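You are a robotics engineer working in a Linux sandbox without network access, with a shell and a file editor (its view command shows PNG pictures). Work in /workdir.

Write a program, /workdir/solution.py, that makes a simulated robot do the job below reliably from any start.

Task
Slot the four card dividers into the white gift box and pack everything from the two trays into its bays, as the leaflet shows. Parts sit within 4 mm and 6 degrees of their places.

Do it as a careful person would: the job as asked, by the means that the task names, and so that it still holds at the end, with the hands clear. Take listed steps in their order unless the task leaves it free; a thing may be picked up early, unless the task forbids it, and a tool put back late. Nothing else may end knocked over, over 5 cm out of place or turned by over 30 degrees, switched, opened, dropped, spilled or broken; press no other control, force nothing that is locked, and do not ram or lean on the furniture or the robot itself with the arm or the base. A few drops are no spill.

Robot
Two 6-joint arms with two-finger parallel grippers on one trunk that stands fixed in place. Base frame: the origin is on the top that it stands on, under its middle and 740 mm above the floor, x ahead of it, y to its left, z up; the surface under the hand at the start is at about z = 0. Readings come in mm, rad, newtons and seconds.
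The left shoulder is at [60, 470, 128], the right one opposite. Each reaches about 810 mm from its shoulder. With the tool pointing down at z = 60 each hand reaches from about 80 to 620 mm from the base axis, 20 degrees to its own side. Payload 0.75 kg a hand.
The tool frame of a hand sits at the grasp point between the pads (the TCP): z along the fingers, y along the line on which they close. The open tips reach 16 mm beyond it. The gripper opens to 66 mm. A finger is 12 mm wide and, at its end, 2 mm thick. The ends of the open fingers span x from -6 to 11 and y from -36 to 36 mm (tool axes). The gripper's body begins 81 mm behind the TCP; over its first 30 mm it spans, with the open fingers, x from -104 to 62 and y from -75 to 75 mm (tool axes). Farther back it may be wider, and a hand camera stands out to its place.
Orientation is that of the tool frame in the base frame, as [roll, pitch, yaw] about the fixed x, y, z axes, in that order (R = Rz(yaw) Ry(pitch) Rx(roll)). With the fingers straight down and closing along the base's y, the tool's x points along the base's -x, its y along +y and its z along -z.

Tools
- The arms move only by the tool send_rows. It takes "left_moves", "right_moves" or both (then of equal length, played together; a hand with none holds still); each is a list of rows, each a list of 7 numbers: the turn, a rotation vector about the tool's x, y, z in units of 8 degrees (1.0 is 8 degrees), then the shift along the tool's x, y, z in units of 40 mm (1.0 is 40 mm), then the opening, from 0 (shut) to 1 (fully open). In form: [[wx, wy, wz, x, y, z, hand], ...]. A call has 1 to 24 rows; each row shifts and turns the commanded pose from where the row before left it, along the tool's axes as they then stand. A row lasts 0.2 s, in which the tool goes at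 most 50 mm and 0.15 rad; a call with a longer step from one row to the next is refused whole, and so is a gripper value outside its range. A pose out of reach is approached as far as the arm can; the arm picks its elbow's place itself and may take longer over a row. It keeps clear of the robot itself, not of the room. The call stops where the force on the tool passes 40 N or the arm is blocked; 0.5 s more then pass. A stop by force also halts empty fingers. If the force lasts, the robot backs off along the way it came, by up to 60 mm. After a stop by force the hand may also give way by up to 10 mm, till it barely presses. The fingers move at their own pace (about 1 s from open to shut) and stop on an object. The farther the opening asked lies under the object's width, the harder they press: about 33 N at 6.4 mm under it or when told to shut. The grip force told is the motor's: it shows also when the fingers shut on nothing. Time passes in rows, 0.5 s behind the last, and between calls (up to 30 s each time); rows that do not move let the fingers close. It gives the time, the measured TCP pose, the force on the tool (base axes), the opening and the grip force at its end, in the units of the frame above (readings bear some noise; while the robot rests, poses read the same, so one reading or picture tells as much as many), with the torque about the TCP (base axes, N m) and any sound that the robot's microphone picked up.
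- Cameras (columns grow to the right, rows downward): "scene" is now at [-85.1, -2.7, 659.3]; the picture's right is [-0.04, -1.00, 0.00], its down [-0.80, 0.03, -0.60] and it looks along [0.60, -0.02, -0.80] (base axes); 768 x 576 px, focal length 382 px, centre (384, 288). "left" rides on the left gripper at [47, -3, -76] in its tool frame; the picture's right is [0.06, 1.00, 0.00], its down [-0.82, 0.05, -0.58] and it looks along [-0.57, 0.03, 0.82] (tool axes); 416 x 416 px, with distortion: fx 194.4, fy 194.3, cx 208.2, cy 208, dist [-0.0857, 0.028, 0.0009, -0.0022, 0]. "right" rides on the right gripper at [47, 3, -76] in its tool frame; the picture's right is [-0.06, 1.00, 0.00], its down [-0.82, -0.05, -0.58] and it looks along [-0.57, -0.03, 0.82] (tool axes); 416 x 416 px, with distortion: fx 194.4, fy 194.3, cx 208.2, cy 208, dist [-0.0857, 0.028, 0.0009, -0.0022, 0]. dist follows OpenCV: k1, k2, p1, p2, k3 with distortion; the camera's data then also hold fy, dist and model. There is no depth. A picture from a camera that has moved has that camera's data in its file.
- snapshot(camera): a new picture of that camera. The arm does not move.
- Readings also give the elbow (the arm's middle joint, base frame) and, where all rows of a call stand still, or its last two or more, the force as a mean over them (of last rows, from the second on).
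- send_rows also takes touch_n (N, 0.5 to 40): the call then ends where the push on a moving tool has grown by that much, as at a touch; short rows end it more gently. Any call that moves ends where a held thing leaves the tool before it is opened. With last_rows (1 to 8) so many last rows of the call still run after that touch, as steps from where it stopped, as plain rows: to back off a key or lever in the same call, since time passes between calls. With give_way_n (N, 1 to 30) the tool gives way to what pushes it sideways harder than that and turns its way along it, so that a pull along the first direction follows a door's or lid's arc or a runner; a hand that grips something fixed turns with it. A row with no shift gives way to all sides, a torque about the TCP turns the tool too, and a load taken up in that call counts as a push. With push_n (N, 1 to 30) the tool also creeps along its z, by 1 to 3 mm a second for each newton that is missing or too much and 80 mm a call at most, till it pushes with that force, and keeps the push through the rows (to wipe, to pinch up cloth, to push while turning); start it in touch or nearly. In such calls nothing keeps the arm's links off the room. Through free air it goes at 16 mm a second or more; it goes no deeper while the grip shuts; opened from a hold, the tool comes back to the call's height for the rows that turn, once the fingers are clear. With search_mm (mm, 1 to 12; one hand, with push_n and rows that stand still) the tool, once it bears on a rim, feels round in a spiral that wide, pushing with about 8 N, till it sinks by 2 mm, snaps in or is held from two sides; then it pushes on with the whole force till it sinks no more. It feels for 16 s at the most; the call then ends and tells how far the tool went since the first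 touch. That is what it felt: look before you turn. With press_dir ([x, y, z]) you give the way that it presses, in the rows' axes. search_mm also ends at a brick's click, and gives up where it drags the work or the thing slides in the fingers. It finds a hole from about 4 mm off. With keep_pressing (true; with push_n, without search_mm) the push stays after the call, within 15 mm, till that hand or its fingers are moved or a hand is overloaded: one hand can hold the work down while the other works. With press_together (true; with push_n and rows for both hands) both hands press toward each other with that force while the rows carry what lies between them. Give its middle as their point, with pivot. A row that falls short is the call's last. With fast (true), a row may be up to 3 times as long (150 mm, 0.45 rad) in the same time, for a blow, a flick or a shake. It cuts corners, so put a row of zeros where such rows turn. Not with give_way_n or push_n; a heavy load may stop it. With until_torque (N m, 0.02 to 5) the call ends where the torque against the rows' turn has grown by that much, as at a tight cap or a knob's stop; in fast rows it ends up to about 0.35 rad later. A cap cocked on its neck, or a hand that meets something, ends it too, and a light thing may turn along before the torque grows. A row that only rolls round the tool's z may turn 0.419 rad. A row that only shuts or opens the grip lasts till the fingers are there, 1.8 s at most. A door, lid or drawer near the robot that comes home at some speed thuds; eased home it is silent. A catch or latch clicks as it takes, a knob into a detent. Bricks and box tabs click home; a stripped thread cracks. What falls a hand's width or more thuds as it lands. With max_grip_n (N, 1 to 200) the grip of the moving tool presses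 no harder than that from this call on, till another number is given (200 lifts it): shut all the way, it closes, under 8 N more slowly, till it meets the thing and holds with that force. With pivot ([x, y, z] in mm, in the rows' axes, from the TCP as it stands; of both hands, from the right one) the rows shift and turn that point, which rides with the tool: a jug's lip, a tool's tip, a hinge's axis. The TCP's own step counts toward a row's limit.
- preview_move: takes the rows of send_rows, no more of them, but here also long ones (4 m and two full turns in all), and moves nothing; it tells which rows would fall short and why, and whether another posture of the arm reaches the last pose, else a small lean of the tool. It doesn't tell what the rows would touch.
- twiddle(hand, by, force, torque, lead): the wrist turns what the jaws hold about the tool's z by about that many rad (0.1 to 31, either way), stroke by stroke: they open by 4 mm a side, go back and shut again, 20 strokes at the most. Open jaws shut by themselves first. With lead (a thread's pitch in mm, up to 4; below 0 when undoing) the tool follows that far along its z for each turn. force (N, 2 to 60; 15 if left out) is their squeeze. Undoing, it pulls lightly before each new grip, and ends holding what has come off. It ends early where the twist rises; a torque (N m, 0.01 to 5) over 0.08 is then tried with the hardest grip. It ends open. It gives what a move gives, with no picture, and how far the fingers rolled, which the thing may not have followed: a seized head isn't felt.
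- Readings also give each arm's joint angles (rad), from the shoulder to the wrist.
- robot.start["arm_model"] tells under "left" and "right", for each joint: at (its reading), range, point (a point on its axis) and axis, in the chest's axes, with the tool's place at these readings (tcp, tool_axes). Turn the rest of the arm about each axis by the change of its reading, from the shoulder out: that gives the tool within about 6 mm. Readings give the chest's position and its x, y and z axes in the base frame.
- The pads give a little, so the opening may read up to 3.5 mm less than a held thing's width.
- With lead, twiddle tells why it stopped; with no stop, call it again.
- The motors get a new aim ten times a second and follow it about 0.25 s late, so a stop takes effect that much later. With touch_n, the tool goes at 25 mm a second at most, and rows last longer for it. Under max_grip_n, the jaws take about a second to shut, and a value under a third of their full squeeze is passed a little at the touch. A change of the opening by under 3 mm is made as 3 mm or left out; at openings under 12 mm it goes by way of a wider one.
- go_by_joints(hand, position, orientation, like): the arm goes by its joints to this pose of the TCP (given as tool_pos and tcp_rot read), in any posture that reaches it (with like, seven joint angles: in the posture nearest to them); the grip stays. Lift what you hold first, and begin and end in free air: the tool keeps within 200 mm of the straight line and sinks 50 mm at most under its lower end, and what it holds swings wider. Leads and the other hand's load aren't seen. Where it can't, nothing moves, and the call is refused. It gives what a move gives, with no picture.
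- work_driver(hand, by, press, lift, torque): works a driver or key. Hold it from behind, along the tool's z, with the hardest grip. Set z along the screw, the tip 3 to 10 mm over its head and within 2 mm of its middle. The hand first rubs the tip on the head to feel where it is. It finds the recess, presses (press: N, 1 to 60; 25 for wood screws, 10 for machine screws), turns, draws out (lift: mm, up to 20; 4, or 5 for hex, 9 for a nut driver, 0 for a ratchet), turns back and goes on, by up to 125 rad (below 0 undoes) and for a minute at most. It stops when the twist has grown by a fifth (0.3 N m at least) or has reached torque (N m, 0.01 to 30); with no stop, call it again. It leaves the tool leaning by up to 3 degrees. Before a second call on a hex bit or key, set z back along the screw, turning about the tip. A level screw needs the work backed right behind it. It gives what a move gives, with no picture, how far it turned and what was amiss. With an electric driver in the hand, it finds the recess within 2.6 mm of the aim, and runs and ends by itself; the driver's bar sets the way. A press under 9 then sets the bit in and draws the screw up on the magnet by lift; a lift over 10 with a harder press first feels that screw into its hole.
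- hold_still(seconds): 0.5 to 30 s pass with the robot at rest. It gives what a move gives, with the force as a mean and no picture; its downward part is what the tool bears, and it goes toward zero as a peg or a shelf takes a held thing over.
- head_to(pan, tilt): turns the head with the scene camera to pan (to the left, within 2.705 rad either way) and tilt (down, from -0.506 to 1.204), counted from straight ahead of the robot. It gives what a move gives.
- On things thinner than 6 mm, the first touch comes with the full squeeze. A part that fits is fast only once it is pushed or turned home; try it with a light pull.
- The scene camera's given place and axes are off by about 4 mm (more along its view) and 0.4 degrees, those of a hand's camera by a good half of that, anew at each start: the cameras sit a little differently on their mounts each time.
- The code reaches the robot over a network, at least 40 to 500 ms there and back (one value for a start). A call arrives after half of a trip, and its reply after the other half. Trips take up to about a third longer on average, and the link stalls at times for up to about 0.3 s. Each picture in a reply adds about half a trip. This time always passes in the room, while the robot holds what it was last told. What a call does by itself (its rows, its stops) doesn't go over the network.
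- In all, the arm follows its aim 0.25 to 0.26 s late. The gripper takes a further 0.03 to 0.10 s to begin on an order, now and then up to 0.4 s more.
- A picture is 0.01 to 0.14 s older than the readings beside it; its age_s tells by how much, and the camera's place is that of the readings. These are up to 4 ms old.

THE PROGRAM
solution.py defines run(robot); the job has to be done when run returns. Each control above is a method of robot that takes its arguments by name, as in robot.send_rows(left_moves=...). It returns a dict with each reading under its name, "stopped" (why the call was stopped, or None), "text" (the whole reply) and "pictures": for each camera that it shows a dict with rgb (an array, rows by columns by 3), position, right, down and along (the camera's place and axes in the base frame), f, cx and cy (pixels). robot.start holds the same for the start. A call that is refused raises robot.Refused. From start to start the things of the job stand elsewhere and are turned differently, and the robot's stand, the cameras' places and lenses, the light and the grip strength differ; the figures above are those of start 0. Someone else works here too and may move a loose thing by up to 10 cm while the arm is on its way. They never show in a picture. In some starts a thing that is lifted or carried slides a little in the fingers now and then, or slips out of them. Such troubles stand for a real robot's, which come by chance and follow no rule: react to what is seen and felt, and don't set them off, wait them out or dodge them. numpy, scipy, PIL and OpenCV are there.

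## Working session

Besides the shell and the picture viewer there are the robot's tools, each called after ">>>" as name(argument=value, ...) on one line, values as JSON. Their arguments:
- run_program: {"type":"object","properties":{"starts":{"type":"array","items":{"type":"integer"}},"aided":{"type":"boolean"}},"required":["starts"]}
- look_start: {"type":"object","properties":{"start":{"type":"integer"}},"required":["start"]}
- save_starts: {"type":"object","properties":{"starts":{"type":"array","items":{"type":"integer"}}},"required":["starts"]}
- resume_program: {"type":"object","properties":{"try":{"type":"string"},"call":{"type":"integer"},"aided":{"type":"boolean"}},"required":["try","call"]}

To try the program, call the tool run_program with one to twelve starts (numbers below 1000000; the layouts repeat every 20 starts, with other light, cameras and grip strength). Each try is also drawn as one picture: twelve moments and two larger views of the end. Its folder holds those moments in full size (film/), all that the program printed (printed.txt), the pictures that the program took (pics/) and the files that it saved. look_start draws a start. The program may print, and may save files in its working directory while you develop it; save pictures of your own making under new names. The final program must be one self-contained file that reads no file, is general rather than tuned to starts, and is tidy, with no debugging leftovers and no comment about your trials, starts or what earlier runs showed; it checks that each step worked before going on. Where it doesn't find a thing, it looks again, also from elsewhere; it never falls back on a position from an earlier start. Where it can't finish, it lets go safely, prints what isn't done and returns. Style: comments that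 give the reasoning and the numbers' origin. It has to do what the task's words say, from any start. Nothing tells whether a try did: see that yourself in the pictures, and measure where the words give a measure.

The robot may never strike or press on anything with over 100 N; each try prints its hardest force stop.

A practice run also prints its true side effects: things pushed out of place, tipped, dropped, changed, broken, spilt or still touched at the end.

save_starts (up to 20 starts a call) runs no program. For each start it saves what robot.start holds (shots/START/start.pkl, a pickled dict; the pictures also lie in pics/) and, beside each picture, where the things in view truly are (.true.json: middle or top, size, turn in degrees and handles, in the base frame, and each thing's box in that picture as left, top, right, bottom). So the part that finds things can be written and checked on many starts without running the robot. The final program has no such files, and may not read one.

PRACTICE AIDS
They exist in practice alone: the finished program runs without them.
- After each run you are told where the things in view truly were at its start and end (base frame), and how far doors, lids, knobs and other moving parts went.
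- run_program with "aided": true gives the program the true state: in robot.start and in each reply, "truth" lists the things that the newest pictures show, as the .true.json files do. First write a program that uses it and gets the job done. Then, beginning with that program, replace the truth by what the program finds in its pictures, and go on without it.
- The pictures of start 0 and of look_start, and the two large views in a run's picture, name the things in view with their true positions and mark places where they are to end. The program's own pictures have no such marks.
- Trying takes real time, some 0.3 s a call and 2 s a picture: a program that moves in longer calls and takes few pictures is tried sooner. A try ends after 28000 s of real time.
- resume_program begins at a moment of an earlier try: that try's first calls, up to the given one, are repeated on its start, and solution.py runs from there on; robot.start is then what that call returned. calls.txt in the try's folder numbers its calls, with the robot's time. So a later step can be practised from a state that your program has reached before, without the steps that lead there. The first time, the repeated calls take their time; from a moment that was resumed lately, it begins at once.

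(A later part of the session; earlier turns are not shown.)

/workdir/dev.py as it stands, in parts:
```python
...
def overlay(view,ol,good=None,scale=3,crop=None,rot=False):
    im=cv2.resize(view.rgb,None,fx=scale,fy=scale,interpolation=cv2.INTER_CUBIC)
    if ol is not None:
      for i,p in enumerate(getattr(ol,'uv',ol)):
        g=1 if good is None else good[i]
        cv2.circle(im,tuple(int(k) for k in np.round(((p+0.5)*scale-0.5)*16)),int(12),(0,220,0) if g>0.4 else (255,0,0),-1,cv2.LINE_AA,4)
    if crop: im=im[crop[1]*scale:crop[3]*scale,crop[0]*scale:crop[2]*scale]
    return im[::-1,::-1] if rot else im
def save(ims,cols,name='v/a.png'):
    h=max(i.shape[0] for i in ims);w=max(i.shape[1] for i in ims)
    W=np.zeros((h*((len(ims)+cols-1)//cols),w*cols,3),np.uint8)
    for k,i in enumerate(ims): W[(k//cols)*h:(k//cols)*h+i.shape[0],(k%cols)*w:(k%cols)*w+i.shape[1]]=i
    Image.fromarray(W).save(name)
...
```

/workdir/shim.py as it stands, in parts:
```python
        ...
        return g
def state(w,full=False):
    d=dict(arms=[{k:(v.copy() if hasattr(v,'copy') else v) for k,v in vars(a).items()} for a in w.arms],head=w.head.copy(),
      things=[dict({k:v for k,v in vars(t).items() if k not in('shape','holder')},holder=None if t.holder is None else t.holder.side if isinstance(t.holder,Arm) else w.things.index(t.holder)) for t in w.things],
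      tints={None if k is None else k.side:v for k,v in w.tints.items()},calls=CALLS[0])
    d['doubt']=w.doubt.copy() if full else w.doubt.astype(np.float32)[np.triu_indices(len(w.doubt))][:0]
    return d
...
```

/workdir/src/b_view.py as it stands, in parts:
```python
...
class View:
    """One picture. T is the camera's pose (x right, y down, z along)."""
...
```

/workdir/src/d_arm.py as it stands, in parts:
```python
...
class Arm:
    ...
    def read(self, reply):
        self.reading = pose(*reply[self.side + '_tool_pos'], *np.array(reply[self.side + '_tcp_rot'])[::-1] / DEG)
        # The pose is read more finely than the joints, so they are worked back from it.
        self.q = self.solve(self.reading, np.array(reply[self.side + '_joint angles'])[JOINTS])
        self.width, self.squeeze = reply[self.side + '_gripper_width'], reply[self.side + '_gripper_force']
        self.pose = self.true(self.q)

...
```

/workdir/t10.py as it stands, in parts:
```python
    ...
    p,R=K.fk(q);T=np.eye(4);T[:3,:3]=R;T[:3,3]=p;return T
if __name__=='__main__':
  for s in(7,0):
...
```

```bash
cd /workdir && cat > lk.py <<'E'
"""lk.py run looks... : overlay montage"""
from dev import *
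import dev
def load(run,n):
    d=pickle.loads(np.load(f'{run}/look{n:03d}.npz')['d'].tobytes());d['pic']['rgb']=cv2.imdecode(d['pic']['rgb'],1);return d
_s=open('/workdir/shim.py').read();exec(_s[_s.index('def state'):_s.index('_look=')]);CALLS=[0]
if __name__=='__main__':
    run=glob.glob('runs/'+sys.argv[1]+'*'+sys.argv[2])[0];ims=[];sc=float(sys.argv[3])
    for n in sys.argv[4:]:
        raw=n.endswith('r');n=int(n.rstrip('r'));d=load(run,n);v=View(d['pic'])
        im=overlay(v,None if raw else d['uv'],d['fit'],2,rot=d['arm'] is not None,crop=None if d['arm'] else (130,130,650,450)).copy()
        im=cv2.resize(im,None,fx=sc/2,fy=sc/2,interpolation=cv2.INTER_AREA);cv2.putText(im,str(n),(5,20),0,0.7,(255,255,0),2);ims.append(im)
    save(ims,max(1,min(len(ims),int(1400//max(i.shape[1] for i in ims)))))
E
sed -n '19,$p' runs/014_start5/log.txt | cut -c1-230; for s in 2 7; do grep -v look runs/014_start$s/log.txt | cut -c1-170 | tail -12; done; rm -f v/a.png; python3 lk.py 014 start5 1.1 15 16 17 18 23 24 27 28 29
```

```text
[34 78s] look 15 left n 1522 fit 0.80 innov 0.2 0.07 
[36 80s] look 16 left n 1284 fit 0.77 innov 0.3 0.12 
[40 88s] pregrip [-0.29  0.63 -0.15  0.23  0.1   0.02]
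[41 90s] gripped short divider 2.0 23.9 [ 0.38  0.57  1.15  0.14 -0.02  0.15]
[43 94s] lifted 2.0 24.3
[46 104s] look 17 left n 681 fit 0.59 innov 1.6 0.43 tray:0.24
[47 104s] look 18 right n 535 fit 0.68 innov 0.7 0.18 
[47 104s] over match 0.55/133 off [ 0.89  1.37 66.61 -0.35 -0.15  0.07] inhand [-0.67  0.04 -1.19  0.21  0.03 -0.14] sd [0.36 0.25 0.38 0.16 0.23 0.19]
[47 104s] drop 0.0
[49 106s] look 19 left n 635 fit 0.63 innov 0.5 0.09 
[50 106s] look 20 right n 555 fit 0.69 innov 0.1 0.02 
[50 106s] gate 62 True match 0.54/131 off [ 0.86 -0.18 62.44 -0.12  0.09  0.05] inhand [-0.68  0.03 -1.26  0.23  0.14 -0.12] sd [0.35 0.25 0.36 0.14 0.24 0.19]
[53 111s] look 21 left n 547 fit 0.60 innov 0.3 0.10 short:0.49
[54 111s] look 22 right n 646 fit 0.70 innov 0.1 0.02 
[54 111s] gate 52 True match 0.61/145 off [ 0.1   1.56 51.1   0.32  0.03 -0.1 ] inhand [-0.8  -0.05 -0.81  0.3  -0.03 -0.07] sd [0.34 0.25 0.35 0.13 0.23 0.2 ]
[58 117s] look 23 left n 483 fit 0.55 innov 0.3 0.12 short:0.48
[59 117s] look 24 right n 646 fit 0.72 innov 0.0 0.01 
[59 117s] gate 39 True match 0.67/155 off [-0.02  0.33 38.5  -0.01 -0.05  0.08] inhand [-0.85 -0.09 -0.96  0.35 -0.05  0.07] sd [0.35 0.25 0.35 0.13 0.24 0.2 ]
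[62 121s] look 25 left n 439 fit 0.51 innov 0.2 0.04 short:0.46
[63 121s] look 26 right n 609 fit 0.71 innov 0.1 0.02 
[63 121s] gate 30 True match 0.66/155 off [ 0.06 -0.16 28.23  0.05  0.36 -0.17] inhand [-0.87 -0.09 -0.92  0.36 -0.08  0.13] sd [0.35 0.25 0.35 0.12 0.24 0.2 ]
[69 133s] down True [-0.31 -1.01 -0.97  0.13 -0.   -0.19] 2.0
[74 141s] look 27 left n 645 fit 0.61 innov 0.8 0.13 
[75 141s] look 28 right n 650 fit 0.72 innov 0.1 0.03 
[75 141s] placed match 0.76/111 off [ 0.77 -2.99  0.01 -4.33 -0.37 -0.08] inhand [ 0.81 31.49  2.57 -4.12 -0.37 -0.08] sd [0.32 0.33 0.24 0.5  0.23 0.14]
[76 146s] ==  short divider right to [ 330.59 -102.81    2.26] grip [ 0.  0. 36.] [0. 0. 0.]
[79 155s] look 29 right n 437 fit 0.49 innov 1.8 0.78 short:0.40
[79 155s] TROUBLE the short divider is not where it was
[80 155s] look 30 left n 365 fit 0.78 innov 0.5 0.14 
[81 155s] look 31 right n 438 fit 0.51 innov 0.3 0.07 short:0.42
[82 155s] look 32 scene n 1002 fit 0.87 innov 0.1 0.01 
[41 89s] gripped short divider 2.0 24.9 [ 0.57 -0.32  1.56 -0.15  0.09  0.07]
[43 93s] lifted 2.0 25.2
[47 102s] over match 0.65/134 off [ 0.37  0.68 67.35 -0.43 -0.04 -0.44] inhand [-0.67 -0.12 -1.97  0.09 -0.13  0.01] sd [0.35 0.25 0.38 0.16 0.24 0.19]
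[47 102s] drop 0.0
[50 105s] gate 62 True match 0.68/137 off [-0.14 -0.06 62.02 -0.31  0.14 -0.01] inhand [-0.61 -0.15 -1.9   0.11 -0.02  0.04] sd [0.34 0.25 0.35 0.13 0.23 0.19]
[54 110s] gate 52 True match 0.56/149 off [-0.2   0.57 52.16  0.13  0.11 -0.1 ] inhand [-0.65 -0.2  -1.67  0.11  0.01  0.09] sd [0.34 0.25 0.34 0.13 0.22 0.2 ]
[59 116s] gate 39 True match 0.69/156 off [ 0.1  -0.3  39.64 -0.01 -0.18 -0.07] inhand [-0.69 -0.17 -1.74  0.13 -0.12  0.1 ] sd [0.35 0.25 0.35 0.12 0.24 0.2 ]
[63 121s] gate 30 True match 0.67/163 off [ 0.41  0.01 29.68  0.01  0.01  0.11] inhand [-0.76 -0.2  -1.63  0.11 -0.16  0.24] sd [0.35 0.25 0.35 0.12 0.23 0.2 ]
[68 132s] down True [ 0.1  -0.11 -1.38  0.05 -0.06 -0.01] 2.0
[74 139s] placed match 0.71/114 off [ 0.72 -0.5   1.55  2.94 -0.68 -0.64] inhand [ 0.61 33.94  4.11  3.08 -0.65 -0.55] sd [0.36 0.34 0.26 0.52 0.25 0.16]
[75 145s] ==  short divider right to [319.77 -96.56   2.35] grip [ 0.  0. 36.] [0. 0. 0.]
[78 154s] TROUBLE the short divider is not where it was
[41 86s] gripped short divider 1.9 30.4 [ 0.8   0.5  -0.15  0.11  0.1   0.03]
[43 90s] lifted 1.9 31.1
[47 99s] over match 0.59/131 off [-0.8   2.8  65.37  0.37 -0.06  0.18] inhand [-1.46 -0.17 -0.37 -0.11 -0.11 -0.21] sd [0.38 0.25 0.4  0.16 0.25 0.19]
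[47 99s] drop 0.0
[50 102s] gate 62 True match 0.50/139 off [ 0.52 -0.41 59.27  0.15 -0.04  0.2 ] inhand [-1.49 -0.19 -0.41 -0.12 -0.03 -0.19] sd [0.35 0.25 0.36 0.13 0.25 0.19]
[54 105s] gate 52 True match 0.57/148 off [-0.94  1.39 44.46  0.43  0.36 -0.39] inhand [-1.42 -0.2  -0.28 -0.11 -0.02 -0.19] sd [0.35 0.25 0.36 0.13 0.25 0.2 ]
[57 108s] gate 39 True match 0.53/156 off [ 0.61  1.13 39.88  0.24  0.09 -0.07] inhand [-1.43 -0.21 -0.13 -0.11  0.11 -0.18] sd [0.36 0.25 0.36 0.12 0.25 0.2 ]
[61 112s] gate 30 True match 0.53/170 off [ 0.27  0.31 30.3  -0.   -0.24 -0.13] inhand [-1.55 -0.17 -0.13 -0.13 -0.12 -0.19] sd [0.36 0.25 0.36 0.12 0.23 0.2 ]
[63 117s] down False [  0.19  -1.27 -20.99   0.19  -0.06  -0.05] 1.9
[69 123s] placed match 0.69/108 off [ 0.07  1.52 -1.01 -1.09 -0.45 -0.19] inhand [-0.06 35.79  1.71 -0.95 -0.48 -0.12] sd [0.36 0.83 0.25 1.29 0.24 0.16]
[70 128s] ==  short divider right to [348.87 -89.68   2.28] grip [ 0.  0. 36.] [0. 0. 0.]
[73 137s] TROUBLE the short divider is not where it was
```

View /workdir/v/a.png

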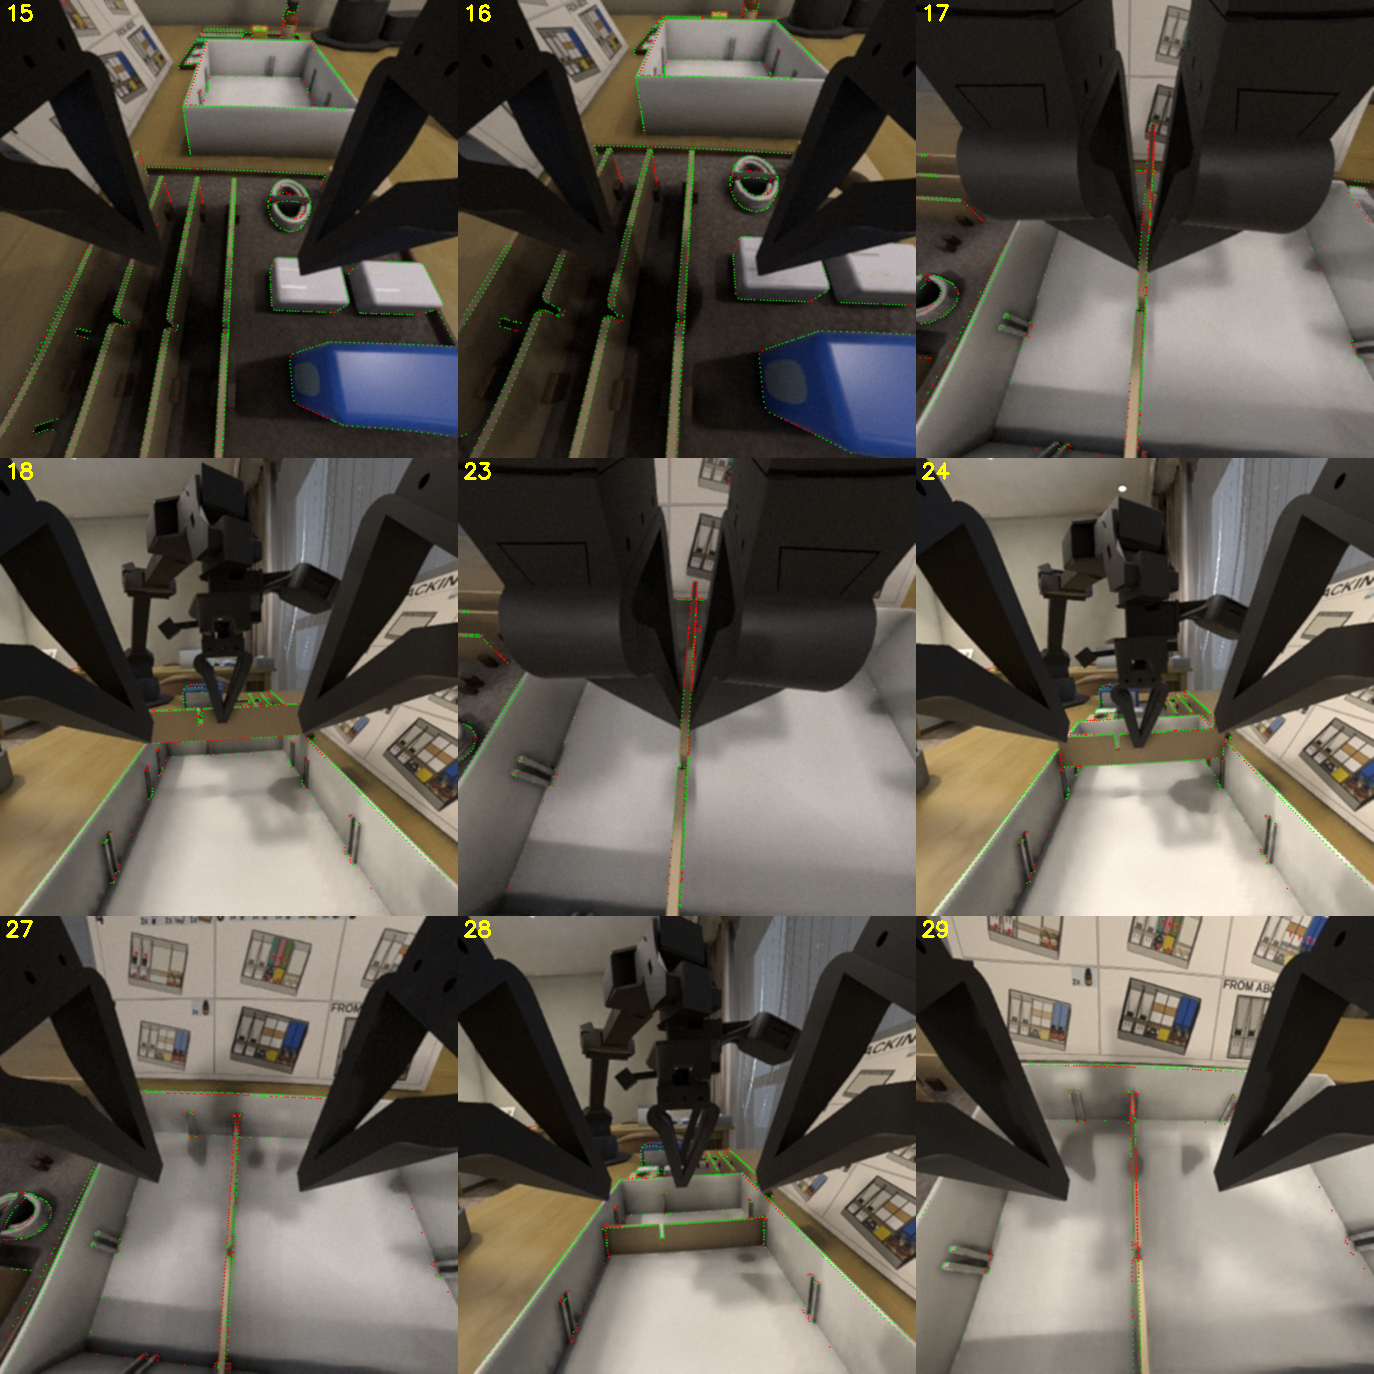

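```bash
cd /workdir && ls && wc -l src/*.py && cat src/a_geom.py src/b_view.py
```

```text
all
an1.py
an2.py
an3.py
an4.py
an5.py
an6.py
an7.py
an8.py
base.py
build.py
bundle.py
cal7.pkl
cams.pkl
cams0.pkl
cams7.pkl
dev.py
fit7.pkl
fitb0.pkl
fitb7.pkl
fric.pkl
kin.py
lk.py
mont.py
o0.txt
pics
runs
shapes_dev.py
shim.py
shots
solution.py
src
src_old
start0
t1.py
t10.py
t11.py
t12.py
t13.py
t14.py
t15.py
t16.py
t17.py
t18.py
t19.py
t2.py
t20.py
t3.py
t4.py
t5.py
t6.py
t7.py
t8.py
t9.py
v
x1.py
x2.py
x3.py
x4.py
x5.py
  229 src/a_geom.py
  161 src/b_view.py
   98 src/c_things.py
  186 src/d_arm.py
   76 src/e_find.py
  194 src/f_world.py
  107 src/g_rig.py
  126 src/h_survey.py
  103 src/i_plan.py
  149 src/j_skills.py
 1429 total
import itertools

import cv2
import numpy as np
from scipy.linalg import block_diag
from scipy.spatial import ConvexHull
from scipy.spatial.transform import Rotation

DEG = np.pi / 180


class Trouble(Exception):
    """A step did not work out; the text says which."""


# ----------------------------------------------------------------------------
# Poses: 4 x 4 matrices, lengths in mm
# ----------------------------------------------------------------------------
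def pose(x=0.0, y=0.0, z=0.0, yaw=0.0, pitch=0.0, roll=0.0):
    """A pose from a place and from turns in degrees (roll first, yaw last)."""
    T = np.eye(4)
    T[:3, :3] = Rotation.from_euler('xyz', [roll, pitch, yaw], degrees=True).as_matrix()
    T[:3, 3] = x, y, z
    return T


def inv(T):
    out = np.eye(4)
    out[:3, :3] = T[:3, :3].T
    out[:3, 3] = -T[:3, :3].T @ T[:3, 3]
    return out


def apply(T, points):
    return np.asarray(points, float) @ T[:3, :3].T + T[:3, 3]


def twist(step):
    """The pose of a small step: a shift in mm and a rotation vector."""
    T = np.eye(4)
    T[:3, :3] = cv2.Rodrigues(np.array(step[3:], float))[0]
    T[:3, 3] = step[:3]
    return T


def step_of(T):
    return np.r_[T[:3, 3], Rotation.from_matrix(T[:3, :3]).as_rotvec()]


def adjoint(T):
    """Turns a small step of the frame T into the same motion of the frame it is given in."""
    out = np.zeros((6, 6))
    out[:3, :3] = out[3:, 3:] = T[:3, :3]
    out[:3, 3:] = np.cross(T[:3, 3], T[:3, :3].T).T
    return out


def shifted(T, shift):
    out = T.copy()
    out[:3, 3] += shift
    return out


def raised(T, height):
    return shifted(T, (0, 0, height))


def between(A, B, share):
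    return A @ twist(share * step_of(inv(A) @ B))


def apart(A, B):
    """The distance in mm and the angle in degrees between two poses."""
    step = step_of(inv(A) @ B)
    return np.linalg.norm(step[:3]), np.linalg.norm(step[3:]) / DEG


def yaw_of(T):
    return np.arctan2(T[1, 0], T[0, 0]) / DEG


def tilt_of(T):
    return np.arccos(min(1.0, T[2, 2])) / DEG


def unit(v):
    return v / np.maximum(np.linalg.norm(v, axis=-1, keepdims=True), 1e-9)


def spread(shift, turn):
    """The covariance of a step, from standard deviations in mm and in degrees."""
    return np.diag(np.r_[np.broadcast_to(shift, 3), np.broadcast_to(turn, 3) * DEG] ** 2)


# ----------------------------------------------------------------------------
# Shapes: every thing is a few convex solids with a rough colour
# ----------------------------------------------------------------------------
class Solid:
    """The convex hull of some points, with samples along its edges."""

    def __init__(self, points, colour=(30, 30, 30), spacing=2.0):
        self.points = np.array(points, float)
        self.colour = np.array(colour, float)
        hull = ConvexHull(self.points)
        self.planes = np.unique(np.round(hull.equations, 5) + 0.0, axis=0)
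        self.low, self.high = self.points.min(0), self.points.max(0)
        self.middle = (self.low + self.high) / 2
        self.radius = np.linalg.norm(self.points - self.middle, axis=1).max()
        rows = []
        for face, (corners, beside) in enumerate(zip(hull.simplices, hull.neighbors)):
            for k, other in enumerate(beside):
                n1, n2 = hull.equations[face, :3], hull.equations[other, :3]
                if other < face or n1 @ n2 > 0.9999:
                    continue
                a, b = np.delete(corners, k)
                length = np.linalg.norm(self.points[a] - self.points[b])
                count = max(1, int(round(length / spacing)))
                rows += [[a, b, (i + 0.5) / count, length / count, *n1, *n2] for i in range(count)]
        self.samples = np.array(rows)

    def edges(self):
        """Rows of place, direction, length, and the normals of the two faces."""
        a, b = (self.points[self.samples[:, k].astype(int)] for k in (0, 1))
        return np.c_[a + (b - a) * self.samples[:, 2:3], unit(b - a), self.samples[:, 3:]]

    def enter(self, origin, rays):
        """How far along each ray it is hit (inf: missed), and the normal there."""
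        outside = self.planes[:, :3] @ origin + self.planes[:, 3]
        slope = rays @ self.planes[:, :3].T
        slope[np.abs(slope) < 1e-9] = 1e-9
        far = -outside / slope
        way_in = np.where(slope < 0, far, -np.inf)
        face = way_in.argmax(1)
        near = way_in[np.arange(len(rays)), face]
        hit = (near > 0) & (near <= np.where(slope > 0, far, np.inf).min(1))
        return np.where(hit, near, np.inf), self.planes[face, :3]


def block(xs, ys, zs, colour=(30, 30, 30), round_off=0.0, spacing=2.0):
    """A cuboid; its edges may be rounded off with a radius."""
    if not round_off:
        return Solid(list(itertools.product(xs, ys, zs)), colour, spacing)
    ball = [(1, 0, 0), (0, 1, 0), (0, 0, 1), (.707, .707, 0), (.707, 0, .707), (0, .707, .707)]
    limits = np.sort([xs, ys, zs], axis=1)
    points = []
    for corner in itertools.product((0, 1), repeat=3):
        sign = 2 * np.array(corner) - 1
        points += [limits[range(3), corner] + sign * round_off * (np.array(b) - 1) for b in ball]
    return Solid(points, colour, spacing)


def ring(rx, ry, count=20):
    turn = (np.arange(count) + 0.5) * 2 * np.pi / count
    return np.c_[rx * np.cos(turn), ry * np.sin(turn)]


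def turned(profile, colour, y=0.0):
    """A round solid about z, from (radius, height) pairs."""
    return Solid([(u, y + v, z) for r, z in profile for u, v in ring(r, r)], colour)


class Shape:
    def __init__(self, solids):
        self.solids = solids
        self.edges = np.vstack([s.edges() for s in solids])
        self.corners = np.vstack([s.points for s in solids])
        self.frame = np.vstack([self.corners, self.edges[:, :3]])
        self.low, self.high = self.corners.min(0), self.corners.max(0)
        self.middle = (self.low + self.high) / 2
        self.radius = np.linalg.norm(self.corners - self.middle, axis=1).max()

    def distance(self, points, limit):
        """How far the nearest of the points lies outside (below 0: inside), up to a limit."""
        points = points[((points > self.low - limit) & (points < self.high + limit)).all(1)]
        for solid in self.solids if len(points) else ():
            near = points[((points > solid.low - limit) & (points < solid.high + limit)).all(1)]
            if len(near):
                limit = min(limit, (near @ solid.planes[:, :3].T + solid.planes[:, 3]).max(1).min())
        return limit


def gap(some, others, limit=10.0):
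    """The least distance between two lists of (shape, pose) bodies, up to a limit."""
    for (a, A), (b, B) in itertools.product(some, others):
        T = inv(B) @ A
        middle = apply(T, a.middle)
        if np.linalg.norm(middle - np.clip(middle, b.low, b.high)) < a.radius + max(limit, 0):
            reach = max(limit, 0.1)
            limit = min(limit, b.distance(apply(T, a.frame), reach), a.distance(apply(inv(T), b.frame), reach))
    return limit


def near_sphere(origin, rays, middle, radius):
    to = middle - origin
    along = rays @ to
    return (to @ to - along ** 2 < radius ** 2) & (along > -radius)


TABLE = (165, 135, 70)
DARK = 20.0  # added to colours before their log, so that grain in black parts makes no edges


def shaded(colour, up):
    """The light comes from above, so faces are the brighter the more they look up."""
    return colour * (0.66 + 0.34 * np.maximum(up, 0))[:, None]


def cast(bodies, origin, rays):
    """Trace unit rays through (shape, pose) bodies and onto the table.

    Gives the depth, the number of the body hit (-1: none) and the log of the colour there.
    """
    depth = np.where(rays[:, 2] < -1e-3, -origin[2] / np.minimum(rays[:, 2], -1e-3), np.inf)
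    owner = np.full(len(rays), -1)
    colour = np.tile(TABLE, (len(rays), 1)).astype(float)
    for number, (shape, T) in enumerate(bodies):
        close = np.flatnonzero(near_sphere(origin, rays, apply(T, shape.middle), shape.radius))
        if not len(close):
            continue
        start, local = apply(inv(T), origin), rays[close] @ T[:3, :3]
        for solid in shape.solids:
            near = near_sphere(start, local, solid.middle, solid.radius)
            if near.any():
                far, normal = solid.enter(start, local[near])
                first = far < depth[close[near]]
                some = close[near][first]
                depth[some], owner[some] = far[first], number
                colour[some] = shaded(solid.colour, normal[first] @ T[2, :3])
    return depth, owner, np.log(colour + DARK)


# ----------------------------------------------------------------------------
# Pictures, and the edges of shapes in them
# ----------------------------------------------------------------------------
class View:
    """One picture. T is the camera's pose (x right, y down, z along)."""

    def __init__(self, picture):
        self.rgb = np.asarray(picture['rgb'])
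        self.smooth = cv2.GaussianBlur(self.rgb.astype(np.float32), (0, 0), 0.5) + np.float32(DARK)
        self.f = np.array([picture['f'], picture.get('fy', picture['f'])], float)
        # The centre is given from the picture's corner; arrays count from the first pixel's middle.
        self.centre = np.array([picture['cx'], picture['cy']], float) - 0.5
        self.dist = np.asarray(picture.get('dist', np.zeros(5)), float)
        axes = np.array([picture['right'], picture['down'], picture['along']], float).T
        self.T = np.eye(4)
        self.T[:3, :3] = Rotation.from_matrix(axes).as_matrix()
        self.T[:3, 3] = picture['position']

    def pixel(self, points):
        """Project points that are given in the camera's own axes."""
        depth = np.maximum(points[..., 2], 1.0)
        x, y = points[..., 0] / depth, points[..., 1] / depth
        if self.dist.any():
            # Far outside the lens's field its polynomial means nothing, so it is capped there.
            r2 = np.minimum(x * x + y * y, 3.0)
            k1, k2, p1, p2, k3 = self.dist
            gain = 1 + r2 * (k1 + r2 * (k2 + r2 * k3))
            x, y = (x * gain + 2 * p1 * x * y + p2 * (r2 + 2 * x * x),
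                    y * gain + 2 * p2 * x * y + p1 * (r2 + 2 * y * y))
        return np.stack([x, y], -1) * self.f + self.centre

    def project(self, points):
        return self.pixel(apply(inv(self.T), points))

    def sees(self, uv, margin=3):
        height, width = self.rgb.shape[:2]
        return ((uv[..., 0] >= margin) & (uv[..., 0] <= width - 1 - margin)
                & (uv[..., 1] >= margin) & (uv[..., 1] <= height - 1 - margin))


def sample(image, uv):
    """An image's values between its pixels. OpenCV takes the places in rows of limited length."""
    flat = uv.reshape(-1, 2).astype(np.float32)
    padded = np.r_[flat, np.zeros((-len(flat) % 1024 or 1024, 2), np.float32)].reshape(-1, 1024, 2)
    values = cv2.remap(image, padded, None, cv2.INTER_LINEAR, borderMode=cv2.BORDER_REPLICATE)
    return values.reshape(-1, *image.shape[2:])[:len(flat)].reshape(*uv.shape[:-1], *image.shape[2:])


class Outline:
    """Points on the visible edges of the wanted bodies, as a view should show them.

    For each point: its body, its place on that body, its pixel, the edge's normal in the
    picture, and the colours and bodies expected before and behind the edge along that normal.
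    """

    def __init__(self, view, bodies, wanted, spacing=3.0):
        origin, rows = view.T[:3, 3], []
        for number in wanted:
            shape, T = bodies[number]
            e = shape.edges
            sight = e[:, :3] - apply(inv(T), origin)
            front1, front2 = (sight * e[:, 7:10]).sum(1) < 0, (sight * e[:, 10:13]).sum(1) < 0
            crease = (e[:, 7:10] * e[:, 10:13]).sum(1) < 0.6
            index = np.flatnonzero((front1 != front2) | (crease & front1))
            to_camera = inv(view.T) @ T
            P, tangent = apply(to_camera, e[index, :3]), e[index, 3:6] @ to_camera[:3, :3].T
            uv = view.pixel(P)
            run = (view.pixel(P + 0.1 * tangent) - uv) * 10
            length = np.linalg.norm(run, axis=1) * e[index, 6] * ((P[:, 2] > 15) & view.sees(uv))
            keep = np.diff(np.floor(np.r_[0, np.cumsum(length)] / spacing)) > 0
            rows.append(np.c_[np.full(len(P), number), index, e[index, :3], P, tangent, uv, unit(run)][keep])
        rows = np.vstack(rows)
        body, P, uv = rows[:, 0].astype(int), rows[:, 5:8], rows[:, 11:13]
        normal = np.c_[-rows[:, 14], rows[:, 13]]
        across = unit(np.cross(P, rows[:, 8:11]))
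        across *= np.sign(((view.pixel(P + 0.1 * across) - uv) * normal).sum(1))[:, None]
        # One ray meets the edge, and one passes 0.6 px to either side of it.
        rays = np.vstack([unit(unit(P) + side * 0.6 / view.f[0] * across) for side in (0, -1, 1)])
        rays = rays @ view.T[:3, :3].T
        depth, owner, colour = cast(bodies, origin, rays)
        depth, owner, colour = depth.reshape(3, -1), owner.reshape(3, -1), colour.reshape(3, -1, 3)
        distance = np.linalg.norm(P, axis=1)
        change = colour[2] - colour[1]
        contrast = np.linalg.norm(change, axis=1) / np.sqrt(3)
        keep = (depth[0] > distance - 0.8) & (contrast > 0.08) & (owner[1:] == body).any(0)
        # Where a thing stands on something, its edge is lost in the shade of the corner.
        foot = (rows[:, 4] < 1.5) & (depth[1:].max(0) < distance + 5)
        keep &= ~foot
        self.body, self.index, self.local = body[keep], rows[keep, 1].astype(int), rows[keep, 2:5]
        self.uv, self.normal = uv[keep], normal[keep]
        self.colours, self.owners = colour[1:, keep], owner[1:, keep]
        self.change, self.contrast = unit(change[keep]) / np.sqrt(3), contrast[keep]

    def keep(self, which):
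        for name in ('body', 'index', 'local', 'uv', 'normal', 'change', 'contrast'):
            setattr(self, name, getattr(self, name)[which])
        self.colours, self.owners = self.colours[:, which], self.owners[:, which]

    def points(self, bodies):
        poses = np.array([T for _, T in bodies])[self.body]
        return np.einsum('nij,nj->ni', poses[:, :3, :3], self.local) + poses[:, :3, 3]

    def motion(self, view, bodies):
        """Project anew; tell how far each point moves along its normal for a step of its body
        and for one of the camera."""
        P = apply(inv(view.T), self.points(bodies))
        self.uv = view.pixel(P)
        pull = np.stack([((view.pixel(P + 0.05 * axis) - self.uv) * self.normal).sum(1) / 0.05
                         for axis in np.eye(3)], 1)
        turns = np.array([T[:3, :3] for _, T in bodies])[self.body]
        on_body = np.einsum('nji,nj->ni', turns, pull @ view.T[:3, :3].T)
        return np.c_[on_body, np.cross(self.local, on_body)], -np.c_[pull, np.cross(P, pull)]

    def seen(self, view):
        """The log of the colours that the picture has on both sides of each point."""
        return np.log(sample(view.smooth, np.stack([self.uv + k * self.normal for k in (-1.5, 1.5)]))) - view.tint

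    def find_edges(self, view, reach):
        """Up to four edges within reach px of each point: their offsets and worth (0 to 1)."""
        reach = np.broadcast_to(reach, len(self.uv))[:, None]
        far = np.ceil(reach.max(initial=1.0)) + 1
        offsets = np.arange(-far, far + 0.1, 0.5)
        along = np.c_[self.normal[:, 1], -self.normal[:, 0]]
        line = self.uv[:, None] + self.normal[:, None] * offsets[:, None]
        profile = sum(sample(view.smooth, line + along[:, None] * k) for k in (-1.2, 0, 1.2)) / 3
        # Blur acts on the plain values, so they place an edge; their log weighs it, in shade too.
        plain, log = (np.einsum('nkc,nc->nk', values, self.change) for values in (profile, np.log(profile)))
        slope = plain[:, 2:] - plain[:, :-2]
        before, here, after = slope[:, :-2], slope[:, 1:-1], slope[:, 2:]
        bend = np.minimum(before - 2 * here + after, -1e-9)
        place = offsets[2:-2] + 0.25 * np.clip((before - after) / bend, -1, 1)
        # A sharp edge spreads over about 3 px, and shade may take half of its contrast.
        strong = np.clip(self.contrast / 7, 0.025, 0.09)[:, None]
        worth = np.clip((log[:, 3:-1] - log[:, 1:-3] - 0.008) / strong, 0, 1)
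        worth *= (here >= before) & (here > after) & (np.abs(place) <= reach) & view.sees(line[:, 2:-2], 1)
        best = np.argsort(-worth * (1 - 0.05 * np.abs(place) / reach), axis=1)[:, :4]
        return np.take_along_axis(place, best, 1), np.take_along_axis(worth, best, 1)


def settle(design, places, worth, information, offset, widths):
    """Robust least squares: the step that puts the points on edges found near them.

    Each point is shared among its edges by how well they agree; the width of that agreement
    shrinks from pass to pass. `information` and `offset` are the prior: the weight of, and the
    way back to, what was believed before. Also gives the new information and each point's fit.
    """
    step = np.zeros(design.shape[1])
    for width in widths:
        width = np.broadcast_to(width, len(places))
        miss = places - (design @ step)[:, None]
        share = worth * np.exp(-0.5 * (miss / width[:, None]) ** 2)
        share /= share.sum(1, keepdims=True) + 0.25
        # Errors along one edge go together: seven points count as one of 0.4 px.
        weight = share.sum(1) / (7 * np.maximum(0.4, 0.5 * width) ** 2)
        aim = (share * places).sum(1) / (share.sum(1) + 1e-9)
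        normal = design.T @ (design * weight[:, None]) + information
        step = np.linalg.solve(normal, design.T @ (weight * aim) + information @ offset)
    miss = places - (design @ step)[:, None]
    return step, normal, (worth * np.exp(-0.5 * (miss / 0.9) ** 2)).max(1, initial=0)
```

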